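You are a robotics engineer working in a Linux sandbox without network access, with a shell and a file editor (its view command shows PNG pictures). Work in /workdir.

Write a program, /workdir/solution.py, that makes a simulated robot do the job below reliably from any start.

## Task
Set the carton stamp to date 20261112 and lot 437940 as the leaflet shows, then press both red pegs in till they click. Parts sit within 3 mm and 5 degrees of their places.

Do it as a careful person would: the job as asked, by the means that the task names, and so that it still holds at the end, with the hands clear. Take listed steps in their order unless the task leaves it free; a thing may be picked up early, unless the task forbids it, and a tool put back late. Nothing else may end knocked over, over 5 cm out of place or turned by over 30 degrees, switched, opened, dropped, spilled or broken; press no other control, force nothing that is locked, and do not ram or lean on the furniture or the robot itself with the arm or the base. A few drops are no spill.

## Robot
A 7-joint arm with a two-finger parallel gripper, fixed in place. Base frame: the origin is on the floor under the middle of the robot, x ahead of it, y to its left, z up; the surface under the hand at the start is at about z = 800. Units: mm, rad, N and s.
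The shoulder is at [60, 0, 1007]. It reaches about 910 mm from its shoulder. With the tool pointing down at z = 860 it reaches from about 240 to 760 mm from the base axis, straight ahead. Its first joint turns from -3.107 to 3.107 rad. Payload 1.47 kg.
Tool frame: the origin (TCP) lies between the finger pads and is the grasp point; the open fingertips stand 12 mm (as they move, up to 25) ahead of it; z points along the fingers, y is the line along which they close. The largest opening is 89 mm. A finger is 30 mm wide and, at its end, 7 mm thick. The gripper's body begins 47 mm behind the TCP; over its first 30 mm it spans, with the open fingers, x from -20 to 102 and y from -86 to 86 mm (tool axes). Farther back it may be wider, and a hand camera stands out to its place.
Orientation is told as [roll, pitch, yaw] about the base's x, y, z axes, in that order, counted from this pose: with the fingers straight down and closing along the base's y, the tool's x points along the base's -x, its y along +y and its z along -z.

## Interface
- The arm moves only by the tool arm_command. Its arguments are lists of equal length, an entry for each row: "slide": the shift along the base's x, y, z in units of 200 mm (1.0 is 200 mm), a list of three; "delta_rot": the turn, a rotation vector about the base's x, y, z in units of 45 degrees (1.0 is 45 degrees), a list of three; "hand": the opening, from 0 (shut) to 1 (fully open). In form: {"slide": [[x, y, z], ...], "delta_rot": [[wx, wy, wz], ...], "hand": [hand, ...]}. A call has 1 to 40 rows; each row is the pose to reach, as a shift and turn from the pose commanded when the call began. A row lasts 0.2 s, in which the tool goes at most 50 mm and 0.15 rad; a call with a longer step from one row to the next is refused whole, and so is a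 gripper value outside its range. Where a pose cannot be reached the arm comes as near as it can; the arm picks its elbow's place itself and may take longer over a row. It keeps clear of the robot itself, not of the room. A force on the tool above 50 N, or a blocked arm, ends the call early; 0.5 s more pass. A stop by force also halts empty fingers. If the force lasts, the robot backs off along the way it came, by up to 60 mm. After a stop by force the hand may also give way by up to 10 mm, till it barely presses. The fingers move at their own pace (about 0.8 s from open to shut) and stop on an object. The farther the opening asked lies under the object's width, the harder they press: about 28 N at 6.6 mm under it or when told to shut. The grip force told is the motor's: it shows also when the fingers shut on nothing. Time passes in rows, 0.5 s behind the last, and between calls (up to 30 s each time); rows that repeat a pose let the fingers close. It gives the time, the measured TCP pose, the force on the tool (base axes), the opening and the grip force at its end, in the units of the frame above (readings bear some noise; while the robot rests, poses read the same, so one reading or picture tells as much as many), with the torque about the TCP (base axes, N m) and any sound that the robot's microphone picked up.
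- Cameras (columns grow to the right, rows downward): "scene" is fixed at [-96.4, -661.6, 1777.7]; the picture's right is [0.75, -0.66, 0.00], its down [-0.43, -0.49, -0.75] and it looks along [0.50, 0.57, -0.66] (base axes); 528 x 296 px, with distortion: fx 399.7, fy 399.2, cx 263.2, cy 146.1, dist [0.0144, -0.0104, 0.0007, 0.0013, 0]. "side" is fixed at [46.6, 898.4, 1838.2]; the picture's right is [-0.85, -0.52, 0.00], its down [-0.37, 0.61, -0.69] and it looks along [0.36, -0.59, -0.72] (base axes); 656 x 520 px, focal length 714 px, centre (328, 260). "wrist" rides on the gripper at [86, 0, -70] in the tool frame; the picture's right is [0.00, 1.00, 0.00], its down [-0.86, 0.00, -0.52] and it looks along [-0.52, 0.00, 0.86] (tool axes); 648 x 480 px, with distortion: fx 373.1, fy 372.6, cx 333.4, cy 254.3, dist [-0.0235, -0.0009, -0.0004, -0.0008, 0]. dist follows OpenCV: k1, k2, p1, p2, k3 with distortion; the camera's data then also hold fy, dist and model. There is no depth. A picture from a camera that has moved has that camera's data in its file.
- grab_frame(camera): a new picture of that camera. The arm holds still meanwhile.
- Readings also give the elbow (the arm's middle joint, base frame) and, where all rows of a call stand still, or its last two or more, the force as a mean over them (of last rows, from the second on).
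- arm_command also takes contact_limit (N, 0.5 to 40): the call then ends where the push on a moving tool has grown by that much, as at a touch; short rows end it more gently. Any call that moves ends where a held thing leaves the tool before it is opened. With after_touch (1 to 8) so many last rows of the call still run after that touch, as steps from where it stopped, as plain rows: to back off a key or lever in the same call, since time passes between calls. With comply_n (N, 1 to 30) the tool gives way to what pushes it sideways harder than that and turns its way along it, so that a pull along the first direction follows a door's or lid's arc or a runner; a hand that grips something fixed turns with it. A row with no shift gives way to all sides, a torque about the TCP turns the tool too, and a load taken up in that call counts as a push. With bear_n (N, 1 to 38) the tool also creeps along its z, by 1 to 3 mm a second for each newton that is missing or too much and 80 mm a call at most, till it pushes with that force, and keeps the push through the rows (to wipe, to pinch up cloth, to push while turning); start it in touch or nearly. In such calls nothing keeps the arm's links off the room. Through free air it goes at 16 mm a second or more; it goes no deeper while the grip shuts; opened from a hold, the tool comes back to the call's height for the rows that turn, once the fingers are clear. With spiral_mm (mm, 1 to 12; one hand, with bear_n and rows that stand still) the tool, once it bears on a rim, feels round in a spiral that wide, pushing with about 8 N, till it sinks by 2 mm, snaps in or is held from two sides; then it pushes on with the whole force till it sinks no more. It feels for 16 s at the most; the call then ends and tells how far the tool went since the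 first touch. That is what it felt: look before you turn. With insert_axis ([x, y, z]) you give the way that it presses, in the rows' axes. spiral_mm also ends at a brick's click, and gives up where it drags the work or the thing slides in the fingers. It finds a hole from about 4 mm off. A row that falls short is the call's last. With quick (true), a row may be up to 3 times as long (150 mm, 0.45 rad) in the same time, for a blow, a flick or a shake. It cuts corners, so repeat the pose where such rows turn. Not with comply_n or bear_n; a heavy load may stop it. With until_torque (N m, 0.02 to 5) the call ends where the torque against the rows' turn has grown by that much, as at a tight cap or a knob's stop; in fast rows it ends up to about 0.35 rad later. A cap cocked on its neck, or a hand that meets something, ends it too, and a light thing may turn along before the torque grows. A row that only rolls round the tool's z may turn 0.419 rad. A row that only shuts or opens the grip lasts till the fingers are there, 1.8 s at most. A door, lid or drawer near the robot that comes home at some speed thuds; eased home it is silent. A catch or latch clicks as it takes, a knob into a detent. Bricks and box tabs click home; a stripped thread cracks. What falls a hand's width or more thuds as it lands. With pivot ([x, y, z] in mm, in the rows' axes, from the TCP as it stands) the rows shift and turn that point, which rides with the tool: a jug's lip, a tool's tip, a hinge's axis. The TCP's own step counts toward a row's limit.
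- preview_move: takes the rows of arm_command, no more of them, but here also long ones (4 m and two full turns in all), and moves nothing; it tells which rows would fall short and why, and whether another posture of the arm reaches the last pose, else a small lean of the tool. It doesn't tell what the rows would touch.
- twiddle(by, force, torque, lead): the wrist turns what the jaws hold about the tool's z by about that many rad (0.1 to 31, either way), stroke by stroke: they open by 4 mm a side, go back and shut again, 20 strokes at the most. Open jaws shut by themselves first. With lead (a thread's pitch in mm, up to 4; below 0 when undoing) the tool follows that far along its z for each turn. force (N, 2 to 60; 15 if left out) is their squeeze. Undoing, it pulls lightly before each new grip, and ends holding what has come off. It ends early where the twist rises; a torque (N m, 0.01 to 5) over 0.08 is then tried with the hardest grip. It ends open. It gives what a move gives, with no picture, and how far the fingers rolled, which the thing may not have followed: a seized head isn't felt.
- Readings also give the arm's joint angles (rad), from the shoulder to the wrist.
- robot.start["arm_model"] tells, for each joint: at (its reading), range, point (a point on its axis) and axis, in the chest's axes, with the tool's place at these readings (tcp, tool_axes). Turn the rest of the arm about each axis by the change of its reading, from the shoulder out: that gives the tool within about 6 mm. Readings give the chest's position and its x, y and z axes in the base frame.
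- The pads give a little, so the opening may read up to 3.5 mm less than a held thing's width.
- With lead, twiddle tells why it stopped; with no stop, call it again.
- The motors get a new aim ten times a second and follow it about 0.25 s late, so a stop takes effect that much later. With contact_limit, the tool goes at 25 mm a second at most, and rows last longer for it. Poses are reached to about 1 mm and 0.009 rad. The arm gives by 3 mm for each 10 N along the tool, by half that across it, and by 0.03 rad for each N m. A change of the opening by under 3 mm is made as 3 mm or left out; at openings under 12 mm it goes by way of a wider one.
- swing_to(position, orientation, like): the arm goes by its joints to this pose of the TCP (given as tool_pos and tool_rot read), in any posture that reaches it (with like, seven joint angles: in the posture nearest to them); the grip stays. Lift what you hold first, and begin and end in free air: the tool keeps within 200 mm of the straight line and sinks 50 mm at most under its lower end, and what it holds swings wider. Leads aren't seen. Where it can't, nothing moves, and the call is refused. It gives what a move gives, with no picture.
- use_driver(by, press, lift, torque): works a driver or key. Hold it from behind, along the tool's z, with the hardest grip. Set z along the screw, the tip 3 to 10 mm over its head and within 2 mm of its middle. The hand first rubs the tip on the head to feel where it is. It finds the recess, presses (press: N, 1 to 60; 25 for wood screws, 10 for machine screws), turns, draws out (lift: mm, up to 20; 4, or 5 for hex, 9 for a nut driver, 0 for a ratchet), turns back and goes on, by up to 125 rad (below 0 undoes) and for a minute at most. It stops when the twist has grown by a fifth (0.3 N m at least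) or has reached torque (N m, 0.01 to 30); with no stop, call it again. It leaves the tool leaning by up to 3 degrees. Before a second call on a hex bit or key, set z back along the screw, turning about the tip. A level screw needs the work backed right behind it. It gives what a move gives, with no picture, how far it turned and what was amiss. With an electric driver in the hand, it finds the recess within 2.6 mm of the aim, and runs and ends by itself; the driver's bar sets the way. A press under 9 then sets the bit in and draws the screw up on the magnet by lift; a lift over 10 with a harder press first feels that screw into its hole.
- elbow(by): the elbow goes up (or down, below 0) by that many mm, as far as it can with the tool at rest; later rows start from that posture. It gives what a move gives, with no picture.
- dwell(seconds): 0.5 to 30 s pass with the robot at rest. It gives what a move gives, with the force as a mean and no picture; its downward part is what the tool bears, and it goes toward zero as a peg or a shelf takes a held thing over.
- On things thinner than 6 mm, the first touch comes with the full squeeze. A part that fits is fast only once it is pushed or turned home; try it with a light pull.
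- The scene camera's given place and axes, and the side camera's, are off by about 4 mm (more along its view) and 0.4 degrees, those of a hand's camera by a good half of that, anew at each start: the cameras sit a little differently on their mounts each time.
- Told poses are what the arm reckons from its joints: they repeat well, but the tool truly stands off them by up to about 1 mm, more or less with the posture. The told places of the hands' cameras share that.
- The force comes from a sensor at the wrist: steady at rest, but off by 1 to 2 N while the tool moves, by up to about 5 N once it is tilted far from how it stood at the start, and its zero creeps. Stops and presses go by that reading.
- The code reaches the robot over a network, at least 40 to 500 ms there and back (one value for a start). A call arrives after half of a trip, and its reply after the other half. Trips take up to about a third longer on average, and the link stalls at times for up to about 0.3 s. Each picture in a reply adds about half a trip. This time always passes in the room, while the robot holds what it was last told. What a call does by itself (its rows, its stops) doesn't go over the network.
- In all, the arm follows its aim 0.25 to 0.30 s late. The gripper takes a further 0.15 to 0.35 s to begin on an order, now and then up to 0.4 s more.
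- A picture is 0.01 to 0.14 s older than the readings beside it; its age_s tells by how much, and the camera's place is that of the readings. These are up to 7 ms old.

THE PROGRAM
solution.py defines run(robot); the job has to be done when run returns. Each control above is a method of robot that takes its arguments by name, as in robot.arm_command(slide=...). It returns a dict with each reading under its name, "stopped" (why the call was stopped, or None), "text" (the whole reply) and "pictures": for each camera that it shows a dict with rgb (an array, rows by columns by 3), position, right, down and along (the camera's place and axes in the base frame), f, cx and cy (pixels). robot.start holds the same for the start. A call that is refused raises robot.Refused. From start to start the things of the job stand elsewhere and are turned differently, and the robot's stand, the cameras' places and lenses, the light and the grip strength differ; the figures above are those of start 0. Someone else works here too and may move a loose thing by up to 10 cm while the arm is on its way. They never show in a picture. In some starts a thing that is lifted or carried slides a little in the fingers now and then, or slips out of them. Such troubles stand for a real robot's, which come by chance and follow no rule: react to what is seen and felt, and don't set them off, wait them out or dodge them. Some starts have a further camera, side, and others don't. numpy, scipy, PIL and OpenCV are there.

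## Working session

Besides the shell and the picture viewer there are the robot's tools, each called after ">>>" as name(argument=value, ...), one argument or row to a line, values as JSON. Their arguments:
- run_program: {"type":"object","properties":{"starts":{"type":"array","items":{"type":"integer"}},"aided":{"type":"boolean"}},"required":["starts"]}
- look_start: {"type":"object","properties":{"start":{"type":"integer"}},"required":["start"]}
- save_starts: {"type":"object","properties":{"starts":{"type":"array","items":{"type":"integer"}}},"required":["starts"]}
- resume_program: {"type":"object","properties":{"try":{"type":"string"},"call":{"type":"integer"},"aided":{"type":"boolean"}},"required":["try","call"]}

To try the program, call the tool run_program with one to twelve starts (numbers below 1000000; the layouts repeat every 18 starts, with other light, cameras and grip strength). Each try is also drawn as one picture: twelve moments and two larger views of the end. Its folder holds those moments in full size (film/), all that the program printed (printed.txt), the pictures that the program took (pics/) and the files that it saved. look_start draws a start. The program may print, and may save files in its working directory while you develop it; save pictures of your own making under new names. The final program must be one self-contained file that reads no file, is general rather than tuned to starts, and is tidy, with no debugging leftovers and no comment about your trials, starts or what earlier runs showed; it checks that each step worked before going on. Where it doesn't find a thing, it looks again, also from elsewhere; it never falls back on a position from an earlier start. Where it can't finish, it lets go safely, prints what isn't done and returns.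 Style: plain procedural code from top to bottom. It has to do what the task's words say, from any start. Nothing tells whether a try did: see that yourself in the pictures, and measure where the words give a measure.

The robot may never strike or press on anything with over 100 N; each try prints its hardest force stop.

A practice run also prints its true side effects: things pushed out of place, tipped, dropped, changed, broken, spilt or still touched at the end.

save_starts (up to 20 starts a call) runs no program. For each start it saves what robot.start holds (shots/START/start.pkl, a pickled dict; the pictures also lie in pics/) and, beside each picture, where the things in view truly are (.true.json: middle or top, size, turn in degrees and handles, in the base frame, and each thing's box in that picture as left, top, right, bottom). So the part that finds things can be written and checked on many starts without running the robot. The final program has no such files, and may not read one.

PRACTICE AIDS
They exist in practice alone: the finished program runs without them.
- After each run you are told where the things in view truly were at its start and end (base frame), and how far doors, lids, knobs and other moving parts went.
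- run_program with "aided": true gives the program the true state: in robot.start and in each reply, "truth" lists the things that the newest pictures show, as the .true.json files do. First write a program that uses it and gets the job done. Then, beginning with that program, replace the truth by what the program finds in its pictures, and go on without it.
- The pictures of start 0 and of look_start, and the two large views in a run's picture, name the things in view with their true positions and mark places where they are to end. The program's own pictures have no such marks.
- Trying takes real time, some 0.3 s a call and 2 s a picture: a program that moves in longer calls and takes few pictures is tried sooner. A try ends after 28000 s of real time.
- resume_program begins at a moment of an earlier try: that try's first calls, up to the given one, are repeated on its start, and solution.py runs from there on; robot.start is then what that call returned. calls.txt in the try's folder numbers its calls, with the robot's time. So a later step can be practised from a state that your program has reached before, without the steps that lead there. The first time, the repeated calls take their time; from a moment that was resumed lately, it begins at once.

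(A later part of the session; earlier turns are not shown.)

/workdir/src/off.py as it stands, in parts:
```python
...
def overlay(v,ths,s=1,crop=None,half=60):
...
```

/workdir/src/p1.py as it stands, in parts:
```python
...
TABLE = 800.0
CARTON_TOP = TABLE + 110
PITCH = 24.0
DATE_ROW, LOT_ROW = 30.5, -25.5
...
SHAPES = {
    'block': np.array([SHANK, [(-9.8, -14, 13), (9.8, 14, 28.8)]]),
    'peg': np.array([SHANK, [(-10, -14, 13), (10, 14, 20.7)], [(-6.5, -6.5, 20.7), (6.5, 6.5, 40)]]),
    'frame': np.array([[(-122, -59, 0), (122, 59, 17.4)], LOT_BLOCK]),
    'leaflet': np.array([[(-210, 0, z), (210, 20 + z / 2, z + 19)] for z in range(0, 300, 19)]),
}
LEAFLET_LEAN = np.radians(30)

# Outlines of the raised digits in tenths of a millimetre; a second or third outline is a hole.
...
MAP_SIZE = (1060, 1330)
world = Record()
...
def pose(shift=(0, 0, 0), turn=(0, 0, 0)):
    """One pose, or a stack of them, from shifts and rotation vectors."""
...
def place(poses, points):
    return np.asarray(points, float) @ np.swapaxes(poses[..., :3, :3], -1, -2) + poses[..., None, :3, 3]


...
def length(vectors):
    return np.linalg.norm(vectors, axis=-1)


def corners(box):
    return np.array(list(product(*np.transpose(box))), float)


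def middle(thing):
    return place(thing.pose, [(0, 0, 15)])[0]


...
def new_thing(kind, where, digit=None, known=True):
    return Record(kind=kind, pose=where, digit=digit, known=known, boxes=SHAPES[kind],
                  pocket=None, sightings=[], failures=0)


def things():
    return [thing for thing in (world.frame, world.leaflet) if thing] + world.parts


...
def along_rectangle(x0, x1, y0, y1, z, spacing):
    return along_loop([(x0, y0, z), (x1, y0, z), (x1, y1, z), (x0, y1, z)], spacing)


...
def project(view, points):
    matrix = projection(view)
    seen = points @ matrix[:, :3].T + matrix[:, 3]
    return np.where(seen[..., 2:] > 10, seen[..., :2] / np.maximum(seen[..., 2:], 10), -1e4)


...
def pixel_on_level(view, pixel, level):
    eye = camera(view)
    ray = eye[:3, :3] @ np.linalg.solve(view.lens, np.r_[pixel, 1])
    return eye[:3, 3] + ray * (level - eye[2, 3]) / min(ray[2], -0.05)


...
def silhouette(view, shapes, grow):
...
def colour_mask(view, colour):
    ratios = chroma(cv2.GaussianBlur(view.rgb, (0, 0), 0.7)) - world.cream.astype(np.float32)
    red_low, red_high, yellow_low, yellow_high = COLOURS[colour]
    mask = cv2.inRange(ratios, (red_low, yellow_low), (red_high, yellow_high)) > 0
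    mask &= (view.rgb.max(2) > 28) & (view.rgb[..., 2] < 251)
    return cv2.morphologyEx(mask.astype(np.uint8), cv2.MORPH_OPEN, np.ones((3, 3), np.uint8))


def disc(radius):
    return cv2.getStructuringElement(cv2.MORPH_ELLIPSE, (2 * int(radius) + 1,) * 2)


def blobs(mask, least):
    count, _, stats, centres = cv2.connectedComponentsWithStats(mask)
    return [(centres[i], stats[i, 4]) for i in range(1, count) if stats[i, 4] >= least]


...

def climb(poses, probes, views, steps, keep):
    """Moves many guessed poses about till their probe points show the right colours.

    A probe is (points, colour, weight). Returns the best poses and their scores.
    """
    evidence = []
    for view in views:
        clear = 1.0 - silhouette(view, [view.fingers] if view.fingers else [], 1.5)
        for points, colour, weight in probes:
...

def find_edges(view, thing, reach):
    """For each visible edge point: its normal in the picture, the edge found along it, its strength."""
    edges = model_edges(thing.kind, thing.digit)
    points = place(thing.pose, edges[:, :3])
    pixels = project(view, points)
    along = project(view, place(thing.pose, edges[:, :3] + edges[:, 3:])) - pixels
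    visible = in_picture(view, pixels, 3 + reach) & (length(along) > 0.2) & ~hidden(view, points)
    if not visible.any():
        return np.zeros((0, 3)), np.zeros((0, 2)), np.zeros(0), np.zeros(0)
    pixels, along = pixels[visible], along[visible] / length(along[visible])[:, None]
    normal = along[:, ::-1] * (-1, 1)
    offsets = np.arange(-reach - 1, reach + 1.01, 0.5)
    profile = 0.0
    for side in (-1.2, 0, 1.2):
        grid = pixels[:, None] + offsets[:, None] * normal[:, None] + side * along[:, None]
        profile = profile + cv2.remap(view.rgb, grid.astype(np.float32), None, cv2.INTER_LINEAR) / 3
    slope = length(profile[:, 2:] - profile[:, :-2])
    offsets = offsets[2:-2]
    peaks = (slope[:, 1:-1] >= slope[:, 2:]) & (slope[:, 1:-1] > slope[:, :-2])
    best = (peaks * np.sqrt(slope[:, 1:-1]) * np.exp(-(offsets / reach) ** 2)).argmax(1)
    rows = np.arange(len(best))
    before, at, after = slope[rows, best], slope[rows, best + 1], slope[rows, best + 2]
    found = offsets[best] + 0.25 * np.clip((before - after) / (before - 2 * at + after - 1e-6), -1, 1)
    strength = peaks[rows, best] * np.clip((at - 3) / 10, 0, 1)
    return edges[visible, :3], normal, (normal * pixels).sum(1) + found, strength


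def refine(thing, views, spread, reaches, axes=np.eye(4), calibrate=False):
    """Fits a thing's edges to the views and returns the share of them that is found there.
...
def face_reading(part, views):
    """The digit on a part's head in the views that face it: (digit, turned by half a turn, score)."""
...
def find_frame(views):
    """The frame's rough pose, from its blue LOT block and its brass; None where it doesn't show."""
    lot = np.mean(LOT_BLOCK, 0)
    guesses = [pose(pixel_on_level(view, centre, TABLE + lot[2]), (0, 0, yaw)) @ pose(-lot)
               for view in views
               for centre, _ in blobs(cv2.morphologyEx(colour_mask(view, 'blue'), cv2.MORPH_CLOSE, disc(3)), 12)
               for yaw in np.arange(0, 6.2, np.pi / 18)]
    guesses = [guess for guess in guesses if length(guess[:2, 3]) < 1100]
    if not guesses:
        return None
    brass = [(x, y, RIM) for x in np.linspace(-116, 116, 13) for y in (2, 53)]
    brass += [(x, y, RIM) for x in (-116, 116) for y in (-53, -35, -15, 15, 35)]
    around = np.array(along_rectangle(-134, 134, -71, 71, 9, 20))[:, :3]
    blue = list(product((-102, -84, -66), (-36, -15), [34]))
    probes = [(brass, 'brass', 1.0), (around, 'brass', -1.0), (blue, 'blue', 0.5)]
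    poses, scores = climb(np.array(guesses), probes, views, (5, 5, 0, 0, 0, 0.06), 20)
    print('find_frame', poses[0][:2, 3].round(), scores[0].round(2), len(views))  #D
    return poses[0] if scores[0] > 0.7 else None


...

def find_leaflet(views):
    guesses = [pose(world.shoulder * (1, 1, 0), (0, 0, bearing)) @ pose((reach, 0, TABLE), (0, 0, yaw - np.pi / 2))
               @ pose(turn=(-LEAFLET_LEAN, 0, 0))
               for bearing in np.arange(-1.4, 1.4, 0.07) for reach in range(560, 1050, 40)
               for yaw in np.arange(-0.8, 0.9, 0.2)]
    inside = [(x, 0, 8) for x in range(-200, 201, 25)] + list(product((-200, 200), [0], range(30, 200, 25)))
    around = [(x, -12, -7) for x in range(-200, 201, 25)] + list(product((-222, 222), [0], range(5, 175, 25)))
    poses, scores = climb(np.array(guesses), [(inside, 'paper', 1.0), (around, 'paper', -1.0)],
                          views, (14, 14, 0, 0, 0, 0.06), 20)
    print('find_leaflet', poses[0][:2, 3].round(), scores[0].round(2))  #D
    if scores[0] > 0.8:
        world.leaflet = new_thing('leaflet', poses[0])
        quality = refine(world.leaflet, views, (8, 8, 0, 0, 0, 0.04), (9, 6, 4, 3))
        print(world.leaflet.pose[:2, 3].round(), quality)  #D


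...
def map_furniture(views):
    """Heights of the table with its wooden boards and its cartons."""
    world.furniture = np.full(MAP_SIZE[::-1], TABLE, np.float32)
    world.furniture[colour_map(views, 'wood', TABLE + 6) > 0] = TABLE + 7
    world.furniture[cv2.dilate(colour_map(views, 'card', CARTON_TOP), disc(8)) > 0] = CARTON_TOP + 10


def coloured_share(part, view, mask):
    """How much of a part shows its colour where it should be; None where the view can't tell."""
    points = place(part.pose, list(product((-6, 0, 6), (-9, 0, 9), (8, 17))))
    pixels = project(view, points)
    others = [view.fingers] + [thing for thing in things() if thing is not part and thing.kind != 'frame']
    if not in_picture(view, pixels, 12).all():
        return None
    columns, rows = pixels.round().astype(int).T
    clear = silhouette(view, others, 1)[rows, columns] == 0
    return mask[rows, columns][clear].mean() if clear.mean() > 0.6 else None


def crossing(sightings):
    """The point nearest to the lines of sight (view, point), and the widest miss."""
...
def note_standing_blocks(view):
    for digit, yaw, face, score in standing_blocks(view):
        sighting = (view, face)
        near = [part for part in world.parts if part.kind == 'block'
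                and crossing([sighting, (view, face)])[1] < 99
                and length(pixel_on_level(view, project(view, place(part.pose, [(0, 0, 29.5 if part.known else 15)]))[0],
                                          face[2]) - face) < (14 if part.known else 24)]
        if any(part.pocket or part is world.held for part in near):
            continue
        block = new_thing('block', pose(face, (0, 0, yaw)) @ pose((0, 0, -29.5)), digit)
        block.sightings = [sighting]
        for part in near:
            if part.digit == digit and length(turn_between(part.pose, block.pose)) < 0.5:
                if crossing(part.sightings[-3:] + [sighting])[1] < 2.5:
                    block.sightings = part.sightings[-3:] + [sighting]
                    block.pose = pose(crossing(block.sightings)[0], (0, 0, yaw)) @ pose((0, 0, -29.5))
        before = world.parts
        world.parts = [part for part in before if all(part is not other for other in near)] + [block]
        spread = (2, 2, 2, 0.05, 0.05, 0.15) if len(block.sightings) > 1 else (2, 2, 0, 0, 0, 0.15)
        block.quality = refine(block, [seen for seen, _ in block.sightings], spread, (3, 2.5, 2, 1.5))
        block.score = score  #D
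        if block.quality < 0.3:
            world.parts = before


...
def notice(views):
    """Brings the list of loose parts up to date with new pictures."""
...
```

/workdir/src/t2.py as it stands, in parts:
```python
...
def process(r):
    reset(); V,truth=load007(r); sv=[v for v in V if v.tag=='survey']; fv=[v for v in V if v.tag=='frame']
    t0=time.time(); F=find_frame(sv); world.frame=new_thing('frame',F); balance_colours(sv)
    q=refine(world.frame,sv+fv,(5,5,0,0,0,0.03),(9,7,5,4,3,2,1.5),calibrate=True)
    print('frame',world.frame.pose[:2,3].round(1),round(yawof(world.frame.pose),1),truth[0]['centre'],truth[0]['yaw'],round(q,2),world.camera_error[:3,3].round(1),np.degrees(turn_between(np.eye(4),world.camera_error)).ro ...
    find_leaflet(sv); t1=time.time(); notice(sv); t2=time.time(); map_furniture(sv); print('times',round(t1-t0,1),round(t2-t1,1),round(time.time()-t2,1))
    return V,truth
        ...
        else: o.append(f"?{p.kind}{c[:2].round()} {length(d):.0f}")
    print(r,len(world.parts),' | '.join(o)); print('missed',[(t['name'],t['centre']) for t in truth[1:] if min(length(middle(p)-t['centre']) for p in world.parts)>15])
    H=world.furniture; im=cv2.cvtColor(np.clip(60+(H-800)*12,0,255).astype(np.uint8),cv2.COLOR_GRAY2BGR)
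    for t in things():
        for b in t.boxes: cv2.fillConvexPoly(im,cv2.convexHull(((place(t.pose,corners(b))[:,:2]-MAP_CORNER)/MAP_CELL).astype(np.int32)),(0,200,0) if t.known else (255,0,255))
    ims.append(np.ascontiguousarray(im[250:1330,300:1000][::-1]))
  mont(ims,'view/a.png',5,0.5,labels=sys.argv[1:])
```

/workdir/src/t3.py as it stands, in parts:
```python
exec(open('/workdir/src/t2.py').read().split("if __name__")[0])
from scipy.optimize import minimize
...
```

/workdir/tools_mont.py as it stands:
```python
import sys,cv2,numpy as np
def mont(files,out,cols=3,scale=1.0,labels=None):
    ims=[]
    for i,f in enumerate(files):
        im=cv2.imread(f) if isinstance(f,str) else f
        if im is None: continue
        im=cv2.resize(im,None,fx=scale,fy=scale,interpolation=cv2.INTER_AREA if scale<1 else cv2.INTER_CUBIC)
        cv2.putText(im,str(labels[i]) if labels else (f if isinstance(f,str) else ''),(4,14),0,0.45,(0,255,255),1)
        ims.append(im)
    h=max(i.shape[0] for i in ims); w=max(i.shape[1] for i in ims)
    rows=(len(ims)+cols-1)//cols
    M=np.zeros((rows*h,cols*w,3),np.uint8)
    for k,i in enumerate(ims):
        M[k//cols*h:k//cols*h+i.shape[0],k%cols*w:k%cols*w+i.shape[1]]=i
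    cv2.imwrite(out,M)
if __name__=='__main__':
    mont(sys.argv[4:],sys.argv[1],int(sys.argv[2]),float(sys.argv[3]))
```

View /workdir/view/a.png

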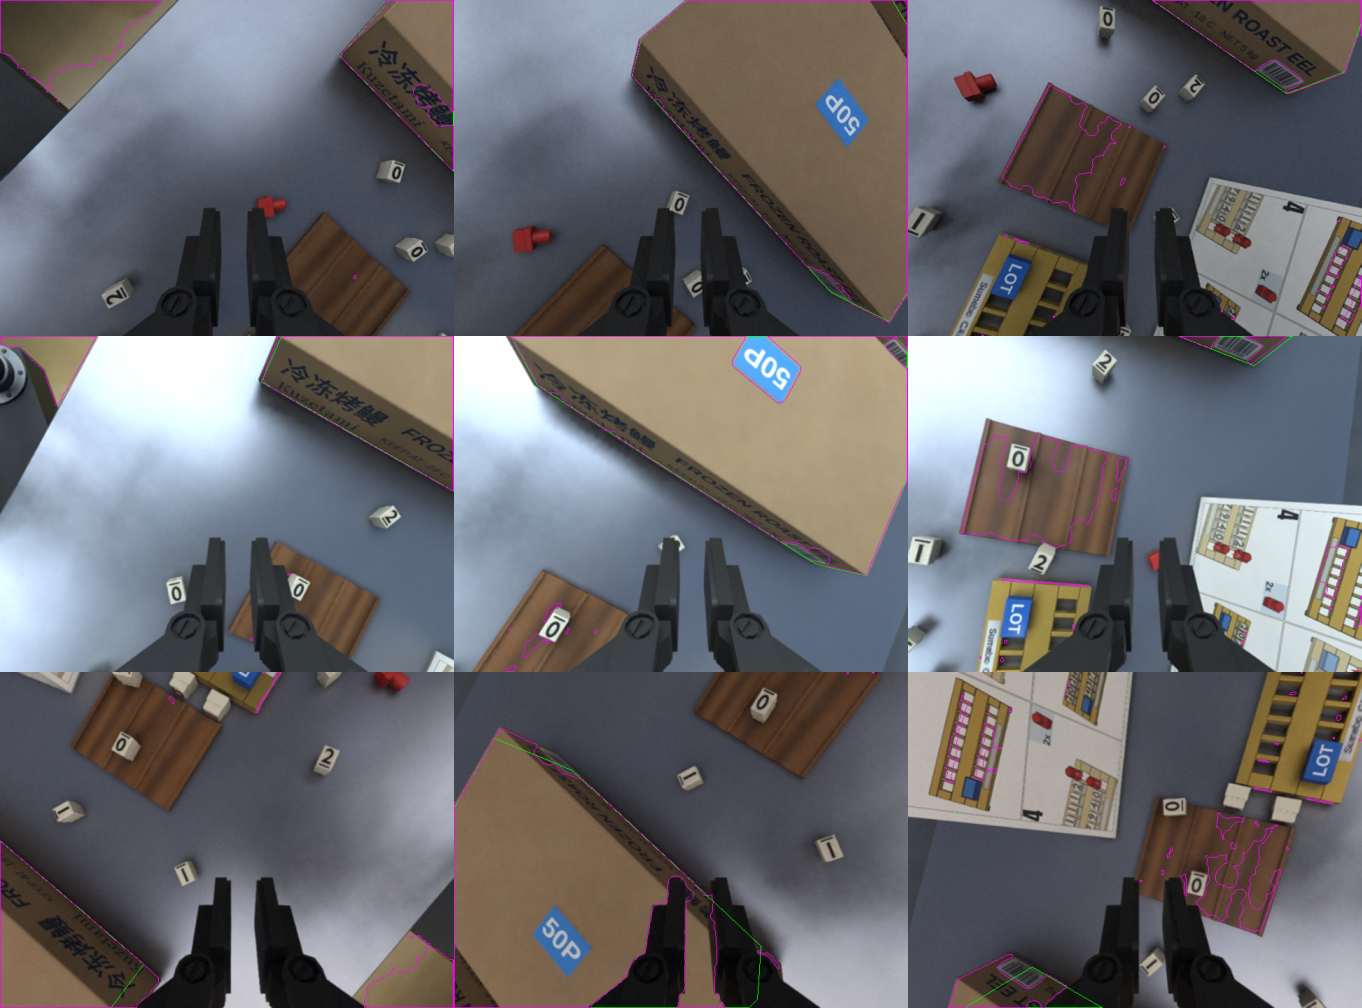

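```bash
cd /workdir && python3 - <<'E'
s=open('src/p1.py').read()
a=s.index('def find_leaflet'); b=s.index('def coloured_share')
s=s[:a]+'''def find_furniture(views):
    """Finds what the hand has to keep clear of: the leaflet, the nearer carton and the two boards."""
    def guesses(reaches, yaws):
        return np.array([pose(world.shoulder * (1, 1, 0), (0, 0, bearing)) @ pose((reach, 0, TABLE), (0, 0, yaw))
                         for reach in reaches for bearing in np.arange(-1.2, 2.2, 50 / reach) for yaw in yaws])

    def best(poses, colour, inside, around):
        probes = [(inside, colour, 1.0), (around, colour, -1.0)]
        return climb(poses, probes, views, (14, 14, 0, 0, 0, 0.07), 40)

    poses, scores = best(
        guesses(range(560, 1050, 45), np.arange(-2.4, -0.7, 0.2)) @ pose(turn=(-LEAFLET_LEAN, 0, 0)), 'paper',
        [(x, 0, 8) for x in range(-200, 201, 25)] + list(product((-200, 200), [0], range(30, 200, 25))),
        [(x, -12, -7) for x in range(-200, 201, 25)] + list(product((-222, 222), [0], range(5, 175, 25))))
    print('leaflet', poses[0][:2, 3].round(), scores[0].round(2))  #D
    if scores[0] > 1.5:
        world.leaflet = new_thing('leaflet', poses[0])
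        refine(world.leaflet, views, (8, 8, 0, 0, 0, 0.04), (9, 6, 4, 3))
    poses, scores = best(
        guesses(range(500, 1050, 55), np.arange(-1.6, 1.7, 0.25)), 'card',
        list(product(range(-235, 236, 47), [2], (12, 90))) + list(product((-235, 235), range(20, 200, 30), [100])),
        list(product(range(-235, 236, 25), [-12], [0])) + list(product((-258, 258), range(0, 200, 30), [100])))
    print('carton', poses[0][:2, 3].round(), scores[0].round(2))  #D
    world.furniture = [new_thing('carton', poses[0])] if scores[0] > 1.0 else []
    spread = guesses(range(300, 950, 50), np.arange(0, 3.1, 0.35))
    for _ in range(2):
        poses, scores = best(spread, 'wood', np.array(along_rectangle(-86, 86, -66, 66, 6, 15))[:, :3],
                             np.array(along_rectangle(-94, 94, -74, 74, 3, 15))[:, :3])
        print('board', poses[0][:2, 3].round(), scores[0].round(2))  #D
        if scores[0] > 1.5:
            world.furniture.append(new_thing('board', poses[0]))
        spread = spread[length(spread[:, :2, 3] - poses[0][:2, 3]) > 250]


'''+s[b:]
s=s.replace("""CARTON_TOP = TABLE + 110
""","")
s=s.replace("""range(0, 300, 19)]),
""","""range(0, 300, 19)]),
    'carton': np.array([[(-255, -6, 0), (255, 680, 108)]]),
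    'board': np.array([[(-90, -70, 0), (90, 70, 7.5)]]),
""")
s=s.replace("""                and crossing([sighting, (view, face)])[1] < 99
""","")
s+='''

def identify(part, views):
    """Finds the pose of a part that may lie any way from close views of it; False if none fits."""
    centre = middle(part)
    sightings = []
    for view in views:
        others = [view.fingers] + [thing for thing in things() if thing is not part and thing.kind != 'frame']
        mask = cv2.morphologyEx(colour_mask(view, part.kind), cv2.MORPH_CLOSE, disc(5))
        mask = cv2.morphologyEx(mask * (1 - silhouette(view, others, 0.5)), cv2.MORPH_OPEN, disc(5))
        points = [pixel_on_level(view, pixel, centre[2]) for pixel, _ in blobs(mask, 400)]
        sightings += [(view, point) for point in sorted(points, key=lambda p: length(p - centre))[:1]
                      if length(point - centre) < 45]
    if len(sightings) < 2:
        return False
    centre = crossing(sightings)[0]
    part.boxes, part.digit, part.known, part.sightings = SHAPES[part.kind], None, True, []
    half = (0, 0, 15 if part.kind == 'block' else 17.5)
    rests = [pose(turn=turn) for turn in np.pi / 2 * np.array([(0, 0, 0), (2, 0, 0), (1, 0, 0), (0, 1, 0)])]
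    guesses = [pose(centre + shift, (0, 0, yaw)) @ rest @ pose(np.negative(half))
               for rest in rests for yaw in np.arange(0, 6.2, np.pi / 12)
               for shift in world.random.normal(size=(3, 3)) * 2]
    tips = np.vstack([corners(box + [[0.5], [-0.5]]) for box in part.boxes])
    poses, _ = climb(np.array(guesses), [(tips, part.kind, 1.0)], views, (1.5, 1.5, 1.5, 0.1, 0.1, 0.1), 30)
    starts = []
    for found in poses:
        for quarter in range(4 if part.kind == 'block' else 1):
            start = found @ pose(half, (quarter * np.pi / 2, 0, 0)) @ pose(np.negative(half))
            if len(starts) < 12 and all(start[:3, 2] @ other[:3, 2] < 0.95 or abs(start[:3, 0] @ other[:3, 0]) < 0.95
                                        for other in starts):
                starts.append(start)
    results = []
    for part.pose in starts:
        quality = refine(part, views, (3, 3, 3, 0.15, 0.15, 0.15), (6, 4, 3, 2, 1.5))
        reading = face_reading(part, views) if part.kind == 'block' else (None, False, 0.0)
        results.append((quality + 0.3 * max(0, reading[2] - 0.5), quality, part.pose, reading))
    _, quality, part.pose, (digit, turned, score) = max(results, key=lambda result: result[0])
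    print('identify', part.kind, digit, round(score, 2), np.round(sorted([r[0] for r in results])[::-1][:5], 2), middle(part).round(1), part.pose[2, :3].round(2))  #D
    if score > 0.75:
        part.digit, part.pose = digit, part.pose @ pose(turn=(0, 0, np.pi * turned))
        refine(part, views, (1, 1, 1, 0.05, 0.05, 0.05), (2, 1.5))
    return quality > 0.45
'''
open('src/p1.py','w').write(s)
s=open('src/t2.py').read()
s=s.replace("find_leaflet(sv); t1=time.time(); notice(sv); t2=time.time(); map_furniture(sv);","find_furniture(sv); t1=time.time(); notice(sv); t2=time.time();")
s=s.replace("H=world.furniture; im=cv2.cvtColor(np.clip(60+(H-800)*12,0,255).astype(np.uint8),cv2.COLOR_GRAY2BGR)\n    for t in things():","im=np.zeros(MAP_SIZE[::-1]+(3,),np.uint8)+50\n    for t in world.furniture+things():").replace("(0,200,0) if t.known","(60,90,140) if t.kind in('board','carton') else (0,200,0) if t.known").replace("im[250:1330,300:1000]","im[300:1330,150:950]")
s=s.replace("    print(r,len(world.parts),' | '.join(o));","""    print(r,len(world.parts),' | '.join(x for x in o if x[0]=='?' or 'WRONG' in x or '/0' not in x and x[0]!='['));
    for tag in sorted({v.tag for v in V if v.tag[:4]=='part'}):
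        t=truth[int(tag[4:])]; p=min(world.parts,key=lambda p:length(middle(p)-t['centre'])); pv=[v for v in V if v.tag==tag]
        t0=time.time(); ok=identify(p,pv); print('   ',ok,t['name'],t['centre'],t['yaw'],t['tilt'],round(time.time()-t0,1)); crops+=[overlay(v,[p],3,middle(p),50) for v in (pv*2)[:3]]
   """).replace("  ims=[]\n","  ims=[];crops=[]\n")
s+="  mont(crops,'view/b.png',9,0.7)\n"
open('src/t2.py','w').write(s)
E
python3 src/t2.py 36 37 38 41 45 47 48 49 50 53 | grep -v "^find_frame\|^times"
```

```text
frame [626.8  39.6] -89.9 [627.0, 40.0, 817.0] -90.0 0.81 [-1.4 -1.5  0.8] [0.05 0.12 0.11] [-0.011  0.056] 1.3
leaflet [825. 138.] 3.65
carton [647. 554.] 2.61
board [ 631. -211.] 3.86
board [631. 290.] 4.72
36 21 ?peg[763.  39.] 53 | ?peg[468. 312.] 7 | ?block[182. 260.] 263
identify peg None 0.0 [0.35 0.35 0.22 0.2  0.2 ] [466.2 313.1 807.7] [0.33 0.94 0.06]
    False red locking peg [470.0, 316.0, 810.0] -130.0 90 0.5
missed []
frame [672.2  10.3] 86.2 [673.0, 10.0, 817.0] 86.0 0.7 [-0.3  2.1  0.3] [ 0.22 -0.11 -0.13] [0.001 0.088] 1.2
leaflet [801.  44.] 4.02
carton [648. 555.] 2.19
board [631. 290.] 4.39
board [ 630. -209.] 4.19
37 20 ?peg[404. 120.] 7 | ?peg[438. 347.] 94
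identify peg None 0.0 [0.34 0.27 0.22 0.2  0.19] [404.9 120.8 805.6] [-0.24  0.97 -0.02]
    False red locking peg [402.0, 124.0, 810.0] -60.0 90 0.5
missed []
frame [525.1 -58.5] 2.9 [526.0, -59.0, 817.0] 3.0 0.78 [-0.8 -2.7  1.5] [-0.42 -0.14  0.3 ] [0.016 0.095] 1.2
leaflet [800. -15.] 4.43
carton [638. 551.] 1.46
board [630. 288.] 5.11
board [ 629. -209.] 5.02
38 23 ?block[ 172. -275.] 278 | ?block[ 253. -462.] 292 | ?peg[699. -22.] 79 | ?peg[414. 283.] 5 | ?block[ 314. -471.] 250
identify peg None 0.0 [0.42 0.29 0.26 0.25 0.21] [414.5 287.1 807.6] [ 0.25  0.97 -0.05]
    False red locking peg [414.0, 283.0, 810.0] 71.0 90 0.4
missed []
frame [608.6 -87.7] -96.5 [609.0, -88.0, 817.0] -96.0 0.78 [-0.2 -1.6  1.4] [-0.38  0.26  0.08] [-0.027  0.035] 1.2
leaflet [827. -42.] 4.24
carton [652. 457.] 2.12
board [592. 185.] 5.11
board [ 629. -309.] 4.11
41 21 ?block[ 170. -277.] 263 | ?peg[441. -59.] 82 | ?peg[432. 278.] 6
identify peg None 0.0 [0.43 0.23 0.2  0.19 0.19] [435.2 277.6 810.1] [-0.41  0.91 -0.04]
    False red locking peg [430.0, 278.0, 810.0] -21.0 90 0.5
missed []
frame [562.8 316. ] -42.7 [565.0, 316.0, 817.0] -43.0 0.84 [-2.3  0.1 -0.5] [ 0.17  0.28 -0.17] [0.086 0.154] 1.2
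leaflet [681. 494.] 3.98
carton [205. 706.] 2.34
board [370. 520.] 4.64
board [732. 153.] 4.13
45 20 ?peg[435. 214.] 5 | ?peg[522. 213.] 52 | ?block[488. 485.] 7
identify block 8 0.44 [0.43 0.39 0.38 0.36 0.34] [492.7 487.3 806.1] [0.37 0.93 0.07]
    False number three type block [492.0, 487.0, 810.0] -39.0 90 0.6
identify peg None 0.0 [0.47 0.25 0.19 0.18 0.18] [438.1 214.2 807.6] [-0.24  0.97 -0.09]
    True red locking peg [434.0, 214.0, 810.0] 8.0 90 0.5
missed []
frame [612.9  66.8] -90.2 [613.0, 66.0, 817.0] -90.0 0.83 [-3.5  1.8  0.7] [ 0.16  0.01 -0.03] [0.03  0.052] 1.3
leaflet [806. 211.] 3.87
carton [653. 606.] 1.76
board [632. 341.] 4.91
board [ 586. -159.] 2.63
47 22 ?peg[374.  31.] 98 | ?block[669. 232.] 1 | ?block[175. 266.] 264 | ?peg[436. 227.] 6 | ?block[ 909. -396.] 244
identify block 0 0.88 [0.9  0.61 0.51 0.49 0.29] [668.2 232.  814.6] [-0.02 -1.    0.02]
    True number zero type block [669.0, 231.0, 814.0] 164.0 90 0.9
identify peg None 0.0 [0.35 0.24 0.21 0.2  0.2 ] [439.5 229.1 806.8] [0.27 0.96 0.02]
    False red locking peg [436.0, 224.0, 810.0] 86.0 90 0.6
missed []
frame [762.6  21.6] -94.4 [763.0, 21.0, 817.0] -94.0 0.83 [-2.  -1.5 -0. ] [-0.07 -0.1  -0.39] [-0.011  0.025] 1.2
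leaflet [935.  55.] 2.92
carton [751. 553.] 2.33
board [ 730. -209.] 4.46
board [730. 291.] 3.91
gone block None [698.  91. 815.] [0.67 0.   0.  ]
48 23 ?block[ 247. -254.] 311 | ?block[ 284. -170.] 260 | ?peg[535.  94.] 6 | ?block[281. -68.] 272 | ?peg[579. 222.] 80 | ?block[639. 401.] 6
identify peg None 0.0 [0.41 0.37 0.29 0.26 0.23] [532.7  94.  806.2] [0.12 0.99 0.04]
    False red locking peg [538.0, 95.0, 810.0] 162.0 90 0.6
identify block 1 0.67 [0.57 0.44 0.41 0.37 0.36] [642.2 404.9 814.1] [ 0.66 -0.01  0.75]
    True number two type block [642.0, 401.0, 810.0] -83.0 90 0.6
missed []
frame [556.4 330.3] -45.0 [556.0, 330.0, 817.0] -45.0 0.84 [-2.7  0.8 -2. ] [ 0.1  -0.06  0.  ] [-0.057  0.042] 1.2
leaflet [659. 517.] 3.91
carton [208. 705.] 2.39
board [736. 155.] 4.62
board [379. 492.] 4.29
49 20 2 d[1, -3, -1] y-0 t7/21 q0.65 s0.90 n3 | ?peg[609. 429.] 112 | ?peg[547. 552.] 7
identify peg None 0.0 [0.38 0.28 0.25 0.24 0.22] [545.3 554.8 807.1] [ 0.23  0.97 -0.09]
    False red locking peg [552.0, 554.0, 810.0] 169.0 90 0.3
identify block None 0.0 [0.56 0.53 0.52 0.46 0.44] [441.5 434.6 818.6] [ 0.07  0.94 -0.32]
    True number two type block [442.0, 435.0, 818.0] 27.0 21 0.4
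missed []
frame [593.   -1.2] -85.5 [592.0, -2.0, 817.0] -86.0 0.76 [-5.2  0.  -0. ] [ 0.14  0.05 -0.02] [0.044 0.111] 1.2
leaflet [829.  48.] 4.05
carton [655. 504.] 1.71
board [642. 235.] 4.66
board [ 630. -260.] 4.55
50 21 ?peg[ 478. -204.] 7 | ?peg[409. -22.] 78 | ?block[634. 141.] 5 | ?block[575. 139.] 5 | ?block[ 502. -640.] 261
identify block None 0.0 [0.41 0.35 0.34 0.34 0.33] [633.8 142.1 808.6] [ 0.28  0.96 -0.09]
    False number two type block [635.0, 140.0, 810.0] 94.0 90 0.6
identify peg None 0.0 [0.45 0.23 0.16 0.15 0.13] [ 480.2 -201.6  807.5] [-0.09  0.99  0.08]
    True red locking peg [483.0, -206.0, 810.0] 156.0 90 0.3
identify block 1 0.12 [0.42 0.41 0.35 0.33 0.33] [578.5 139.9 805.8] [ 0.02 -0.06  1.  ]
    False number one type block [575.0, 139.0, 810.0] -89.0 90 0.6
missed []
frame [379.1 365.4] 30.9 [380.0, 365.0, 817.0] 31.0 0.77 [-0.4 -1.3  1.5] [-0.07  0.36  0.05] [0.006 0.092] 1.1
leaflet [487. 666.] 3.47
carton [ 75. 857.] 2.15
board [240. 652.] 4.58
board [593. 300.] 3.75
gone block None [306. 401. 815.] [0.   0.   0.33 0.  ]
53 21 ?peg[101. 474.] 6 | ?peg[143. 545.] 80 | ?block[593. -61.] 144
identify peg None 0.0 [0.42 0.38 0.26 0.25 0.14] [ 96.9 472.7 810.2] [ 0.3   0.95 -0.  ]
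    False red locking peg [100.0, 477.0, 810.0] -118.0 90 0.4
missed []
```

View /workdir/view/a.png

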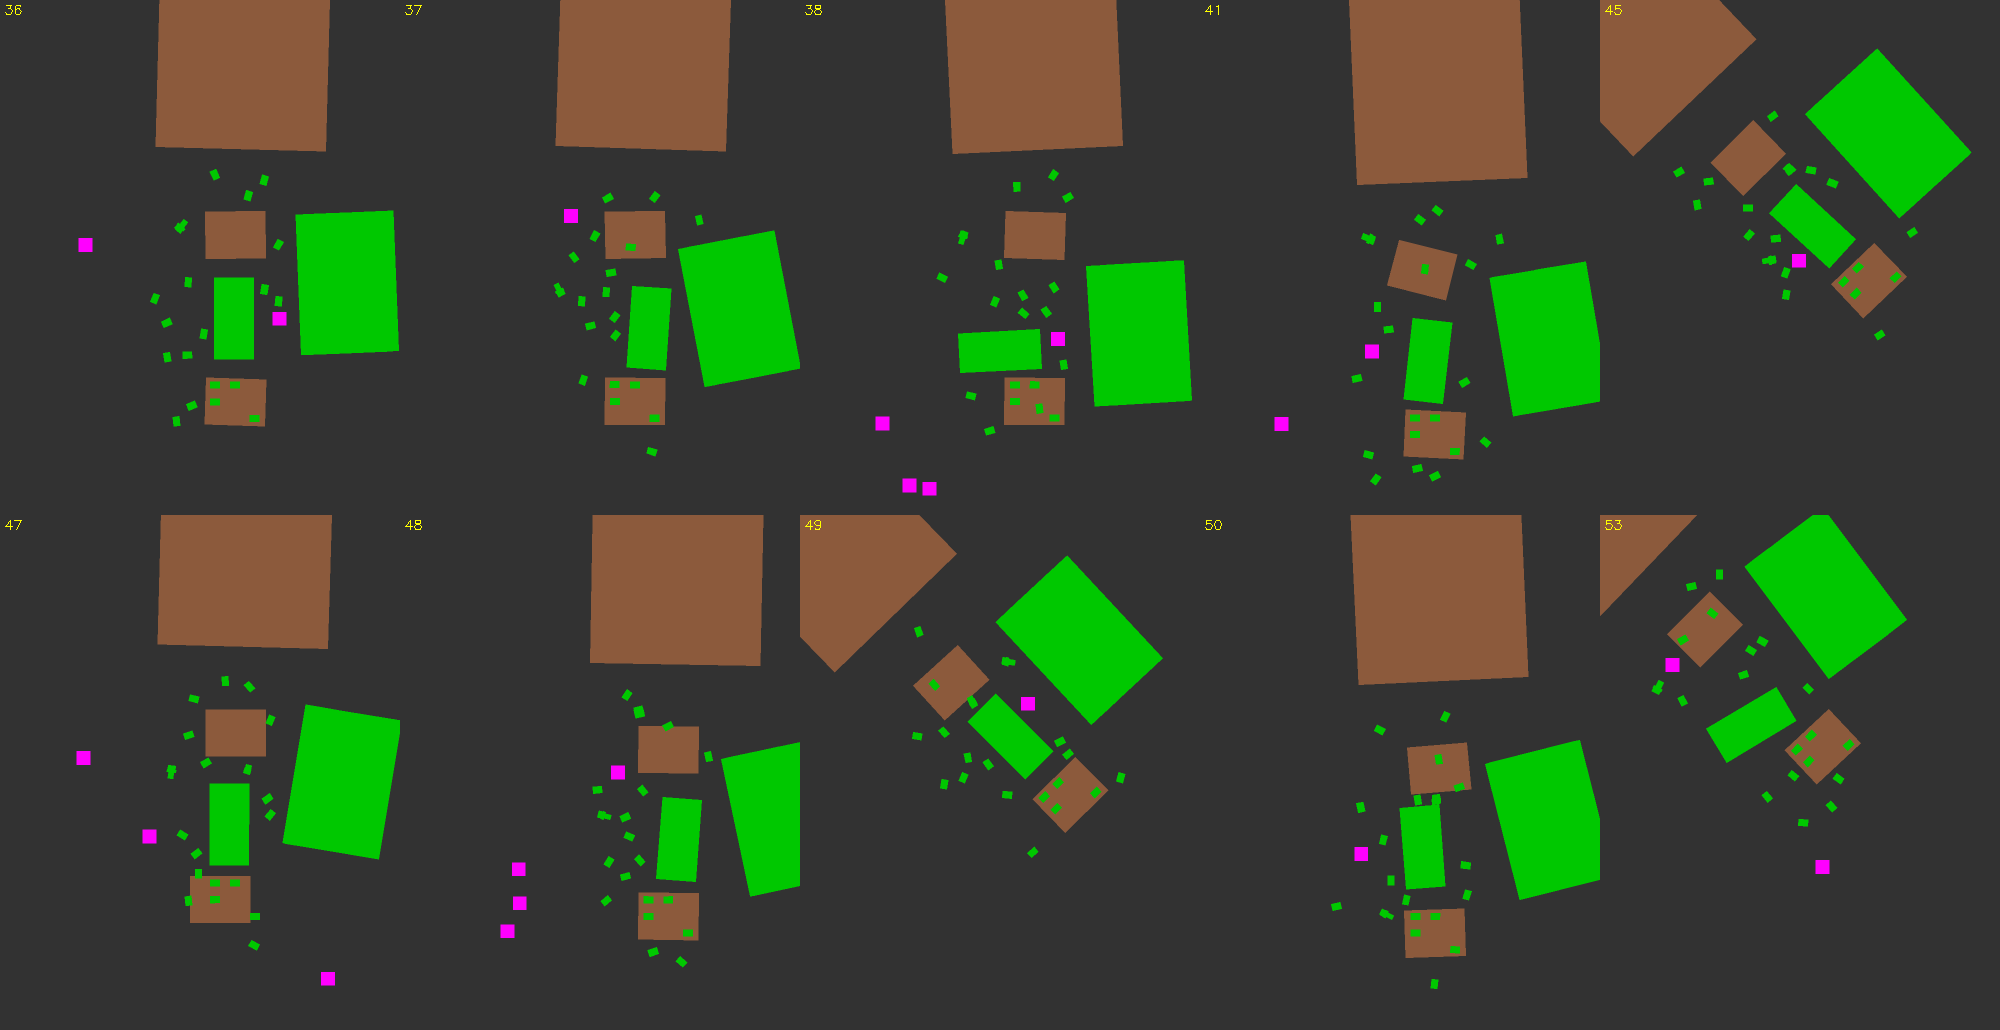

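View /workdir/view/b.png

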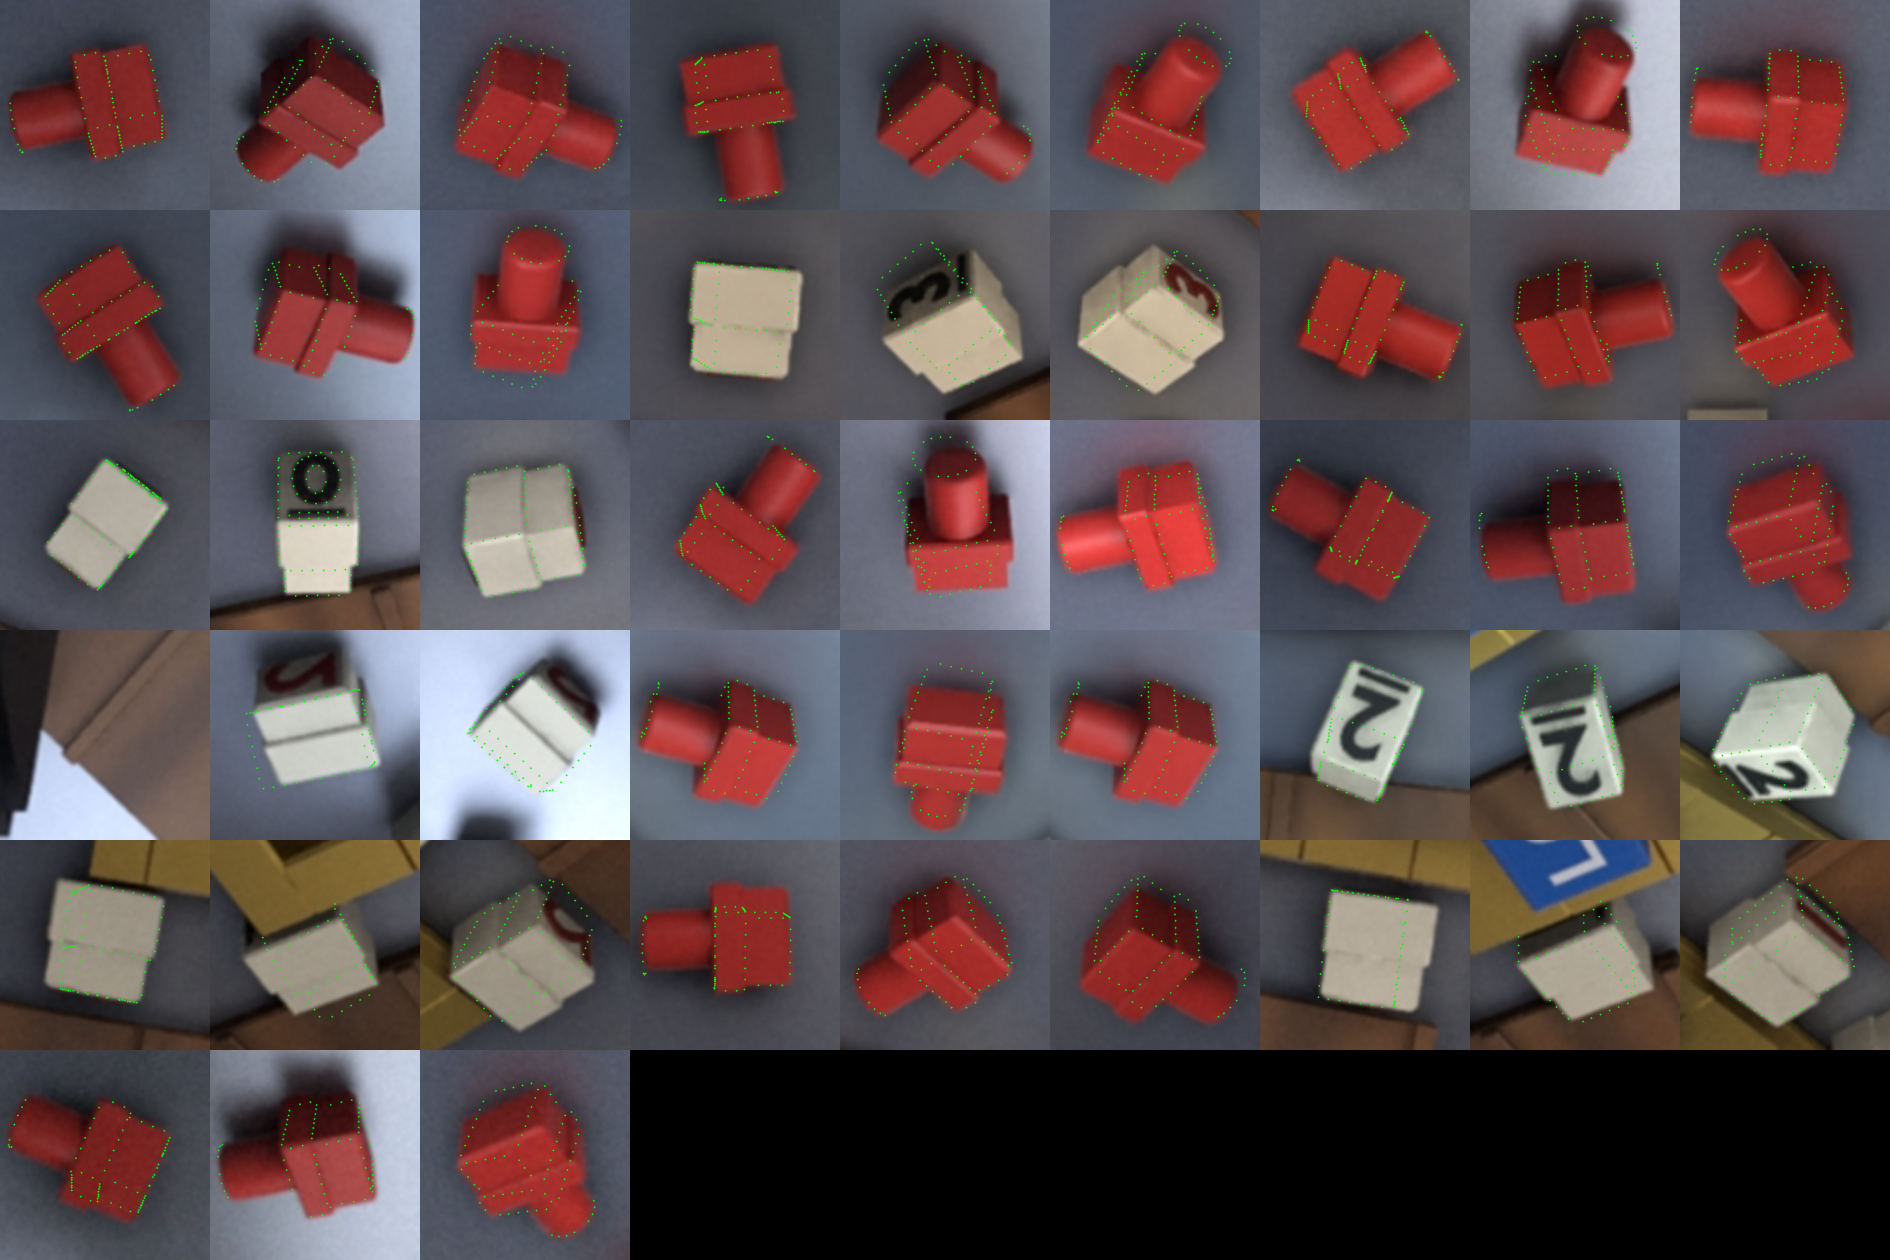

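```bash
cd /workdir && python3 - <<'E'
s=open('src/p1.py').read()
a=s.index("    half = (0, 0, 15 if"); b=s.index("    results = []\n    for part.pose")
s=s[:a]+'''    half = np.array([0, 0, 15 if part.kind == 'block' else 17.5])
    inner = np.vstack([corners(box + [[1.3], [-1.3]]) for box in part.boxes]) - half
    probes = gather_evidence([(inner, part.kind, 1.0)], views)
    starts = []
    for rest in np.pi / 2 * np.array([(0, 0, 0), (2, 0, 0), (1, 0, 0), (0, 1, 0)]):
        guesses = pose(centre, np.outer(np.arange(0, 6.28, np.pi / 36), (0, 0, 1))) @ pose(turn=rest)
        level = climb(guesses, probes, (1.5, 1.5, 1.5, 0, 0, 0.08), 20)[0]
        leaning = climb(level, probes, (1, 1, 1, 0.12, 0.12, 0.08), 20)[0]
        for found in (level[0], leaning[0]):
            for flip in range(2 if part.kind == 'block' else 1):
                starts.append(found @ pose(turn=(flip * np.pi, 0, 0)) @ pose(-half))
'''+s[b:]
a=s.index("def climb("); b=s.index("def find_edges")
s=s[:a]+'''def gather_evidence(probes, views):
    """Pairs each probe (points, colour, weight) with a map of each view that is high on that colour."""
    evidence = []
    for view in views:
        clear = 1.0 - silhouette(view, [view.fingers] if view.fingers else [], 1.5)
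        for points, colour, weight in probes:
            mask = cv2.morphologyEx(colour_mask(view, colour), cv2.MORPH_CLOSE, disc(3))
            image = cv2.GaussianBlur(weight * (2.0 * mask - 1) * clear, (0, 0), 1.5)
            evidence.append((view, points, image.astype(np.float32)))
    return evidence


def climb(poses, evidence, steps, keep):
    """Moves many guessed poses about till their probe points show the right colours; best first."""
    def score(guesses):
        return sum(cv2.remap(image, project(view, place(guesses, points)).astype(np.float32), None,
                             cv2.INTER_LINEAR).mean(1) for view, points, image in evidence)

    scores = score(poses)
    for turn in range(100):
        best = np.argsort(-scores)[:max(keep, int(400 * 0.96 ** turn))]
        poses, scores = poses[best], scores[best]
        jumps = world.random.normal(size=(len(poses), 6)) * steps * 0.978 ** turn
        tried = pose(poses[:, :3, 3] + jumps[:, :3], jumps[:, 3:]) @ pose(-poses[:, :3, 3]) @ poses
        tried_scores = score(tried)
        better = tried_scores > scores
        poses[better], scores[better] = tried[better], tried_scores[better]
    best = np.argsort(-scores)
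    return poses[best], scores[best]


'''+s[b:]
s=s.replace("climb(np.array(guesses), probes, views, (5, 5, 0, 0, 0, 0.06), 20)","climb(np.array(guesses), gather_evidence(probes, views), (5, 5, 0, 0, 0, 0.06), 20)")
s=s.replace("""        probes = [(inside, colour, 1.0), (around, colour, -1.0)]
        return climb(poses, probes, views, (14, 14, 0, 0, 0, 0.07), 40)""","""        evidence = gather_evidence([(inside, colour, 1.0), (around, colour, -1.0)], views)
        return climb(poses, evidence, (16, 16, 0, 0, 0, 0.07), 40)""")
open('src/p1.py','w').write(s)
E
python3 src/t2.py 36 37 38 41 45 47 48 49 50 53 | grep  "^identify\|^   \|^board" | cut -c1-120 | paste - -
```

```text
board [631. 290.] 4.73	board [ 631. -211.] 4.33
identify peg None 0.0 [0.66 0.65 0.44 0.4  0.21] [466.5 312.  809.8] [-1.  0. -0.]	    True red locking peg [470.0, 316.0, 810.0] -130.0 90 0.6
board [631. 291.] 4.43	board [ 631. -209.] 4.18
identify peg None 0.0 [0.64 0.62 0.42 0.41 0.37] [403.7 120.  810.3] [-1.   -0.01 -0.02]	    True red locking peg [402.0, 124.0, 810.0] -60.0 90 0.6
board [631. 289.] 5.52	board [ 629. -209.] 5.03
identify peg None 0.0 [0.61 0.6  0.49 0.42 0.42] [415.4 286.8 809.4] [-1.   -0.01 -0.01]	    True red locking peg [414.0, 283.0, 810.0] 71.0 90 0.6
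board [593. 186.] 5.19	board [ 630. -309.] 4.85
identify peg None 0.0 [0.73 0.73 0.49 0.49 0.49] [435.  277.1 809.4] [-1.   -0.01 -0.04]	    True red locking peg [430.0, 278.0, 810.0] -21.0 90 0.6
board [370. 521.] 4.59	board [734. 156.] 4.47
identify block 3 0.89 [0.88 0.88 0.49 0.45 0.43] [490.1 486.5 810. ] [-1.    0.01 -0.02]	    True number three type block [492.0, 487.0, 810.0] -39.0 90 0.9
identify peg None 0.0 [0.69 0.67 0.47 0.46 0.45] [437.6 215.5 809.7] [-1.   -0.01 -0.03]	    True red locking peg [434.0, 214.0, 810.0] 8.0 90 0.6
board [632. 341.] 4.9	board [ 630. -158.] 4.34
identify block 0 0.89 [0.9  0.89 0.64 0.62 0.62] [668.3 232.1 814.5] [0.01 1.   0.01]	    True number zero type block [669.0, 231.0, 814.0] 164.0 90 0.9
identify peg None 0.0 [0.73 0.73 0.41 0.4  0.4 ] [436.1 229.8 810.3] [-1.  0.  0.]	    True red locking peg [436.0, 224.0, 810.0] 86.0 90 0.6
board [ 730. -209.] 4.45	board [730. 291.] 3.91
identify peg None 0.0 [0.66 0.65 0.47 0.47 0.46] [533.   96.1 809.6] [-1.   -0.01  0.01]	    True red locking peg [538.0, 95.0, 810.0] 162.0 90 0.5
identify block None 0.0 [0.86 0.64 0.53 0.52 0.51] [642.1 401.6 809.4] [-1.   -0.01 -0.03]	    True number two type block [642.0, 401.0, 810.0] -83.0 90 0.8
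board [735. 156.] 4.66	board [381. 493.] 4.15
identify peg None 0.0 [0.69 0.68 0.4  0.35 0.33] [546.9 555.6 809.5] [-1.    0.02 -0.  ]	    True red locking peg [552.0, 554.0, 810.0] 169.0 90 0.4
identify block 2 0.91 [0.87 0.62 0.52 0.51 0.5 ] [441.6 434.9 817.8] [-0.02 -0.35  0.94]	    True number two type block [442.0, 435.0, 818.0] 27.0 21 0.9
board [ 631. -260.] 4.85	board [641. 234.] 4.64
identify block None 0.0 [0.53 0.53 0.39 0.39 0.38] [634.6 140.3 810.1] [-1.    0.01  0.01]	    True number two type block [635.0, 140.0, 810.0] 94.0 90 0.9
identify peg None 0.0 [0.62 0.6  0.42 0.38 0.21] [ 478.7 -203.9  811.3] [-1.   -0.    0.06]	    True red locking peg [483.0, -206.0, 810.0] 156.0 90 0.6
identify block None 0.0 [0.62 0.61 0.42 0.39 0.39] [574.8 139.7 810.3] [-1.    0.    0.06]	    True number one type block [575.0, 139.0, 810.0] -89.0 90 0.9
board [241. 651.] 4.46	board [594. 299.] 4.19
identify peg None 0.0 [0.57 0.56 0.38 0.38 0.37] [ 96.9 472.8 810.3] [-1.   -0.01 -0.01]	    True red locking peg [100.0, 477.0, 810.0] -118.0 90 0.6
```

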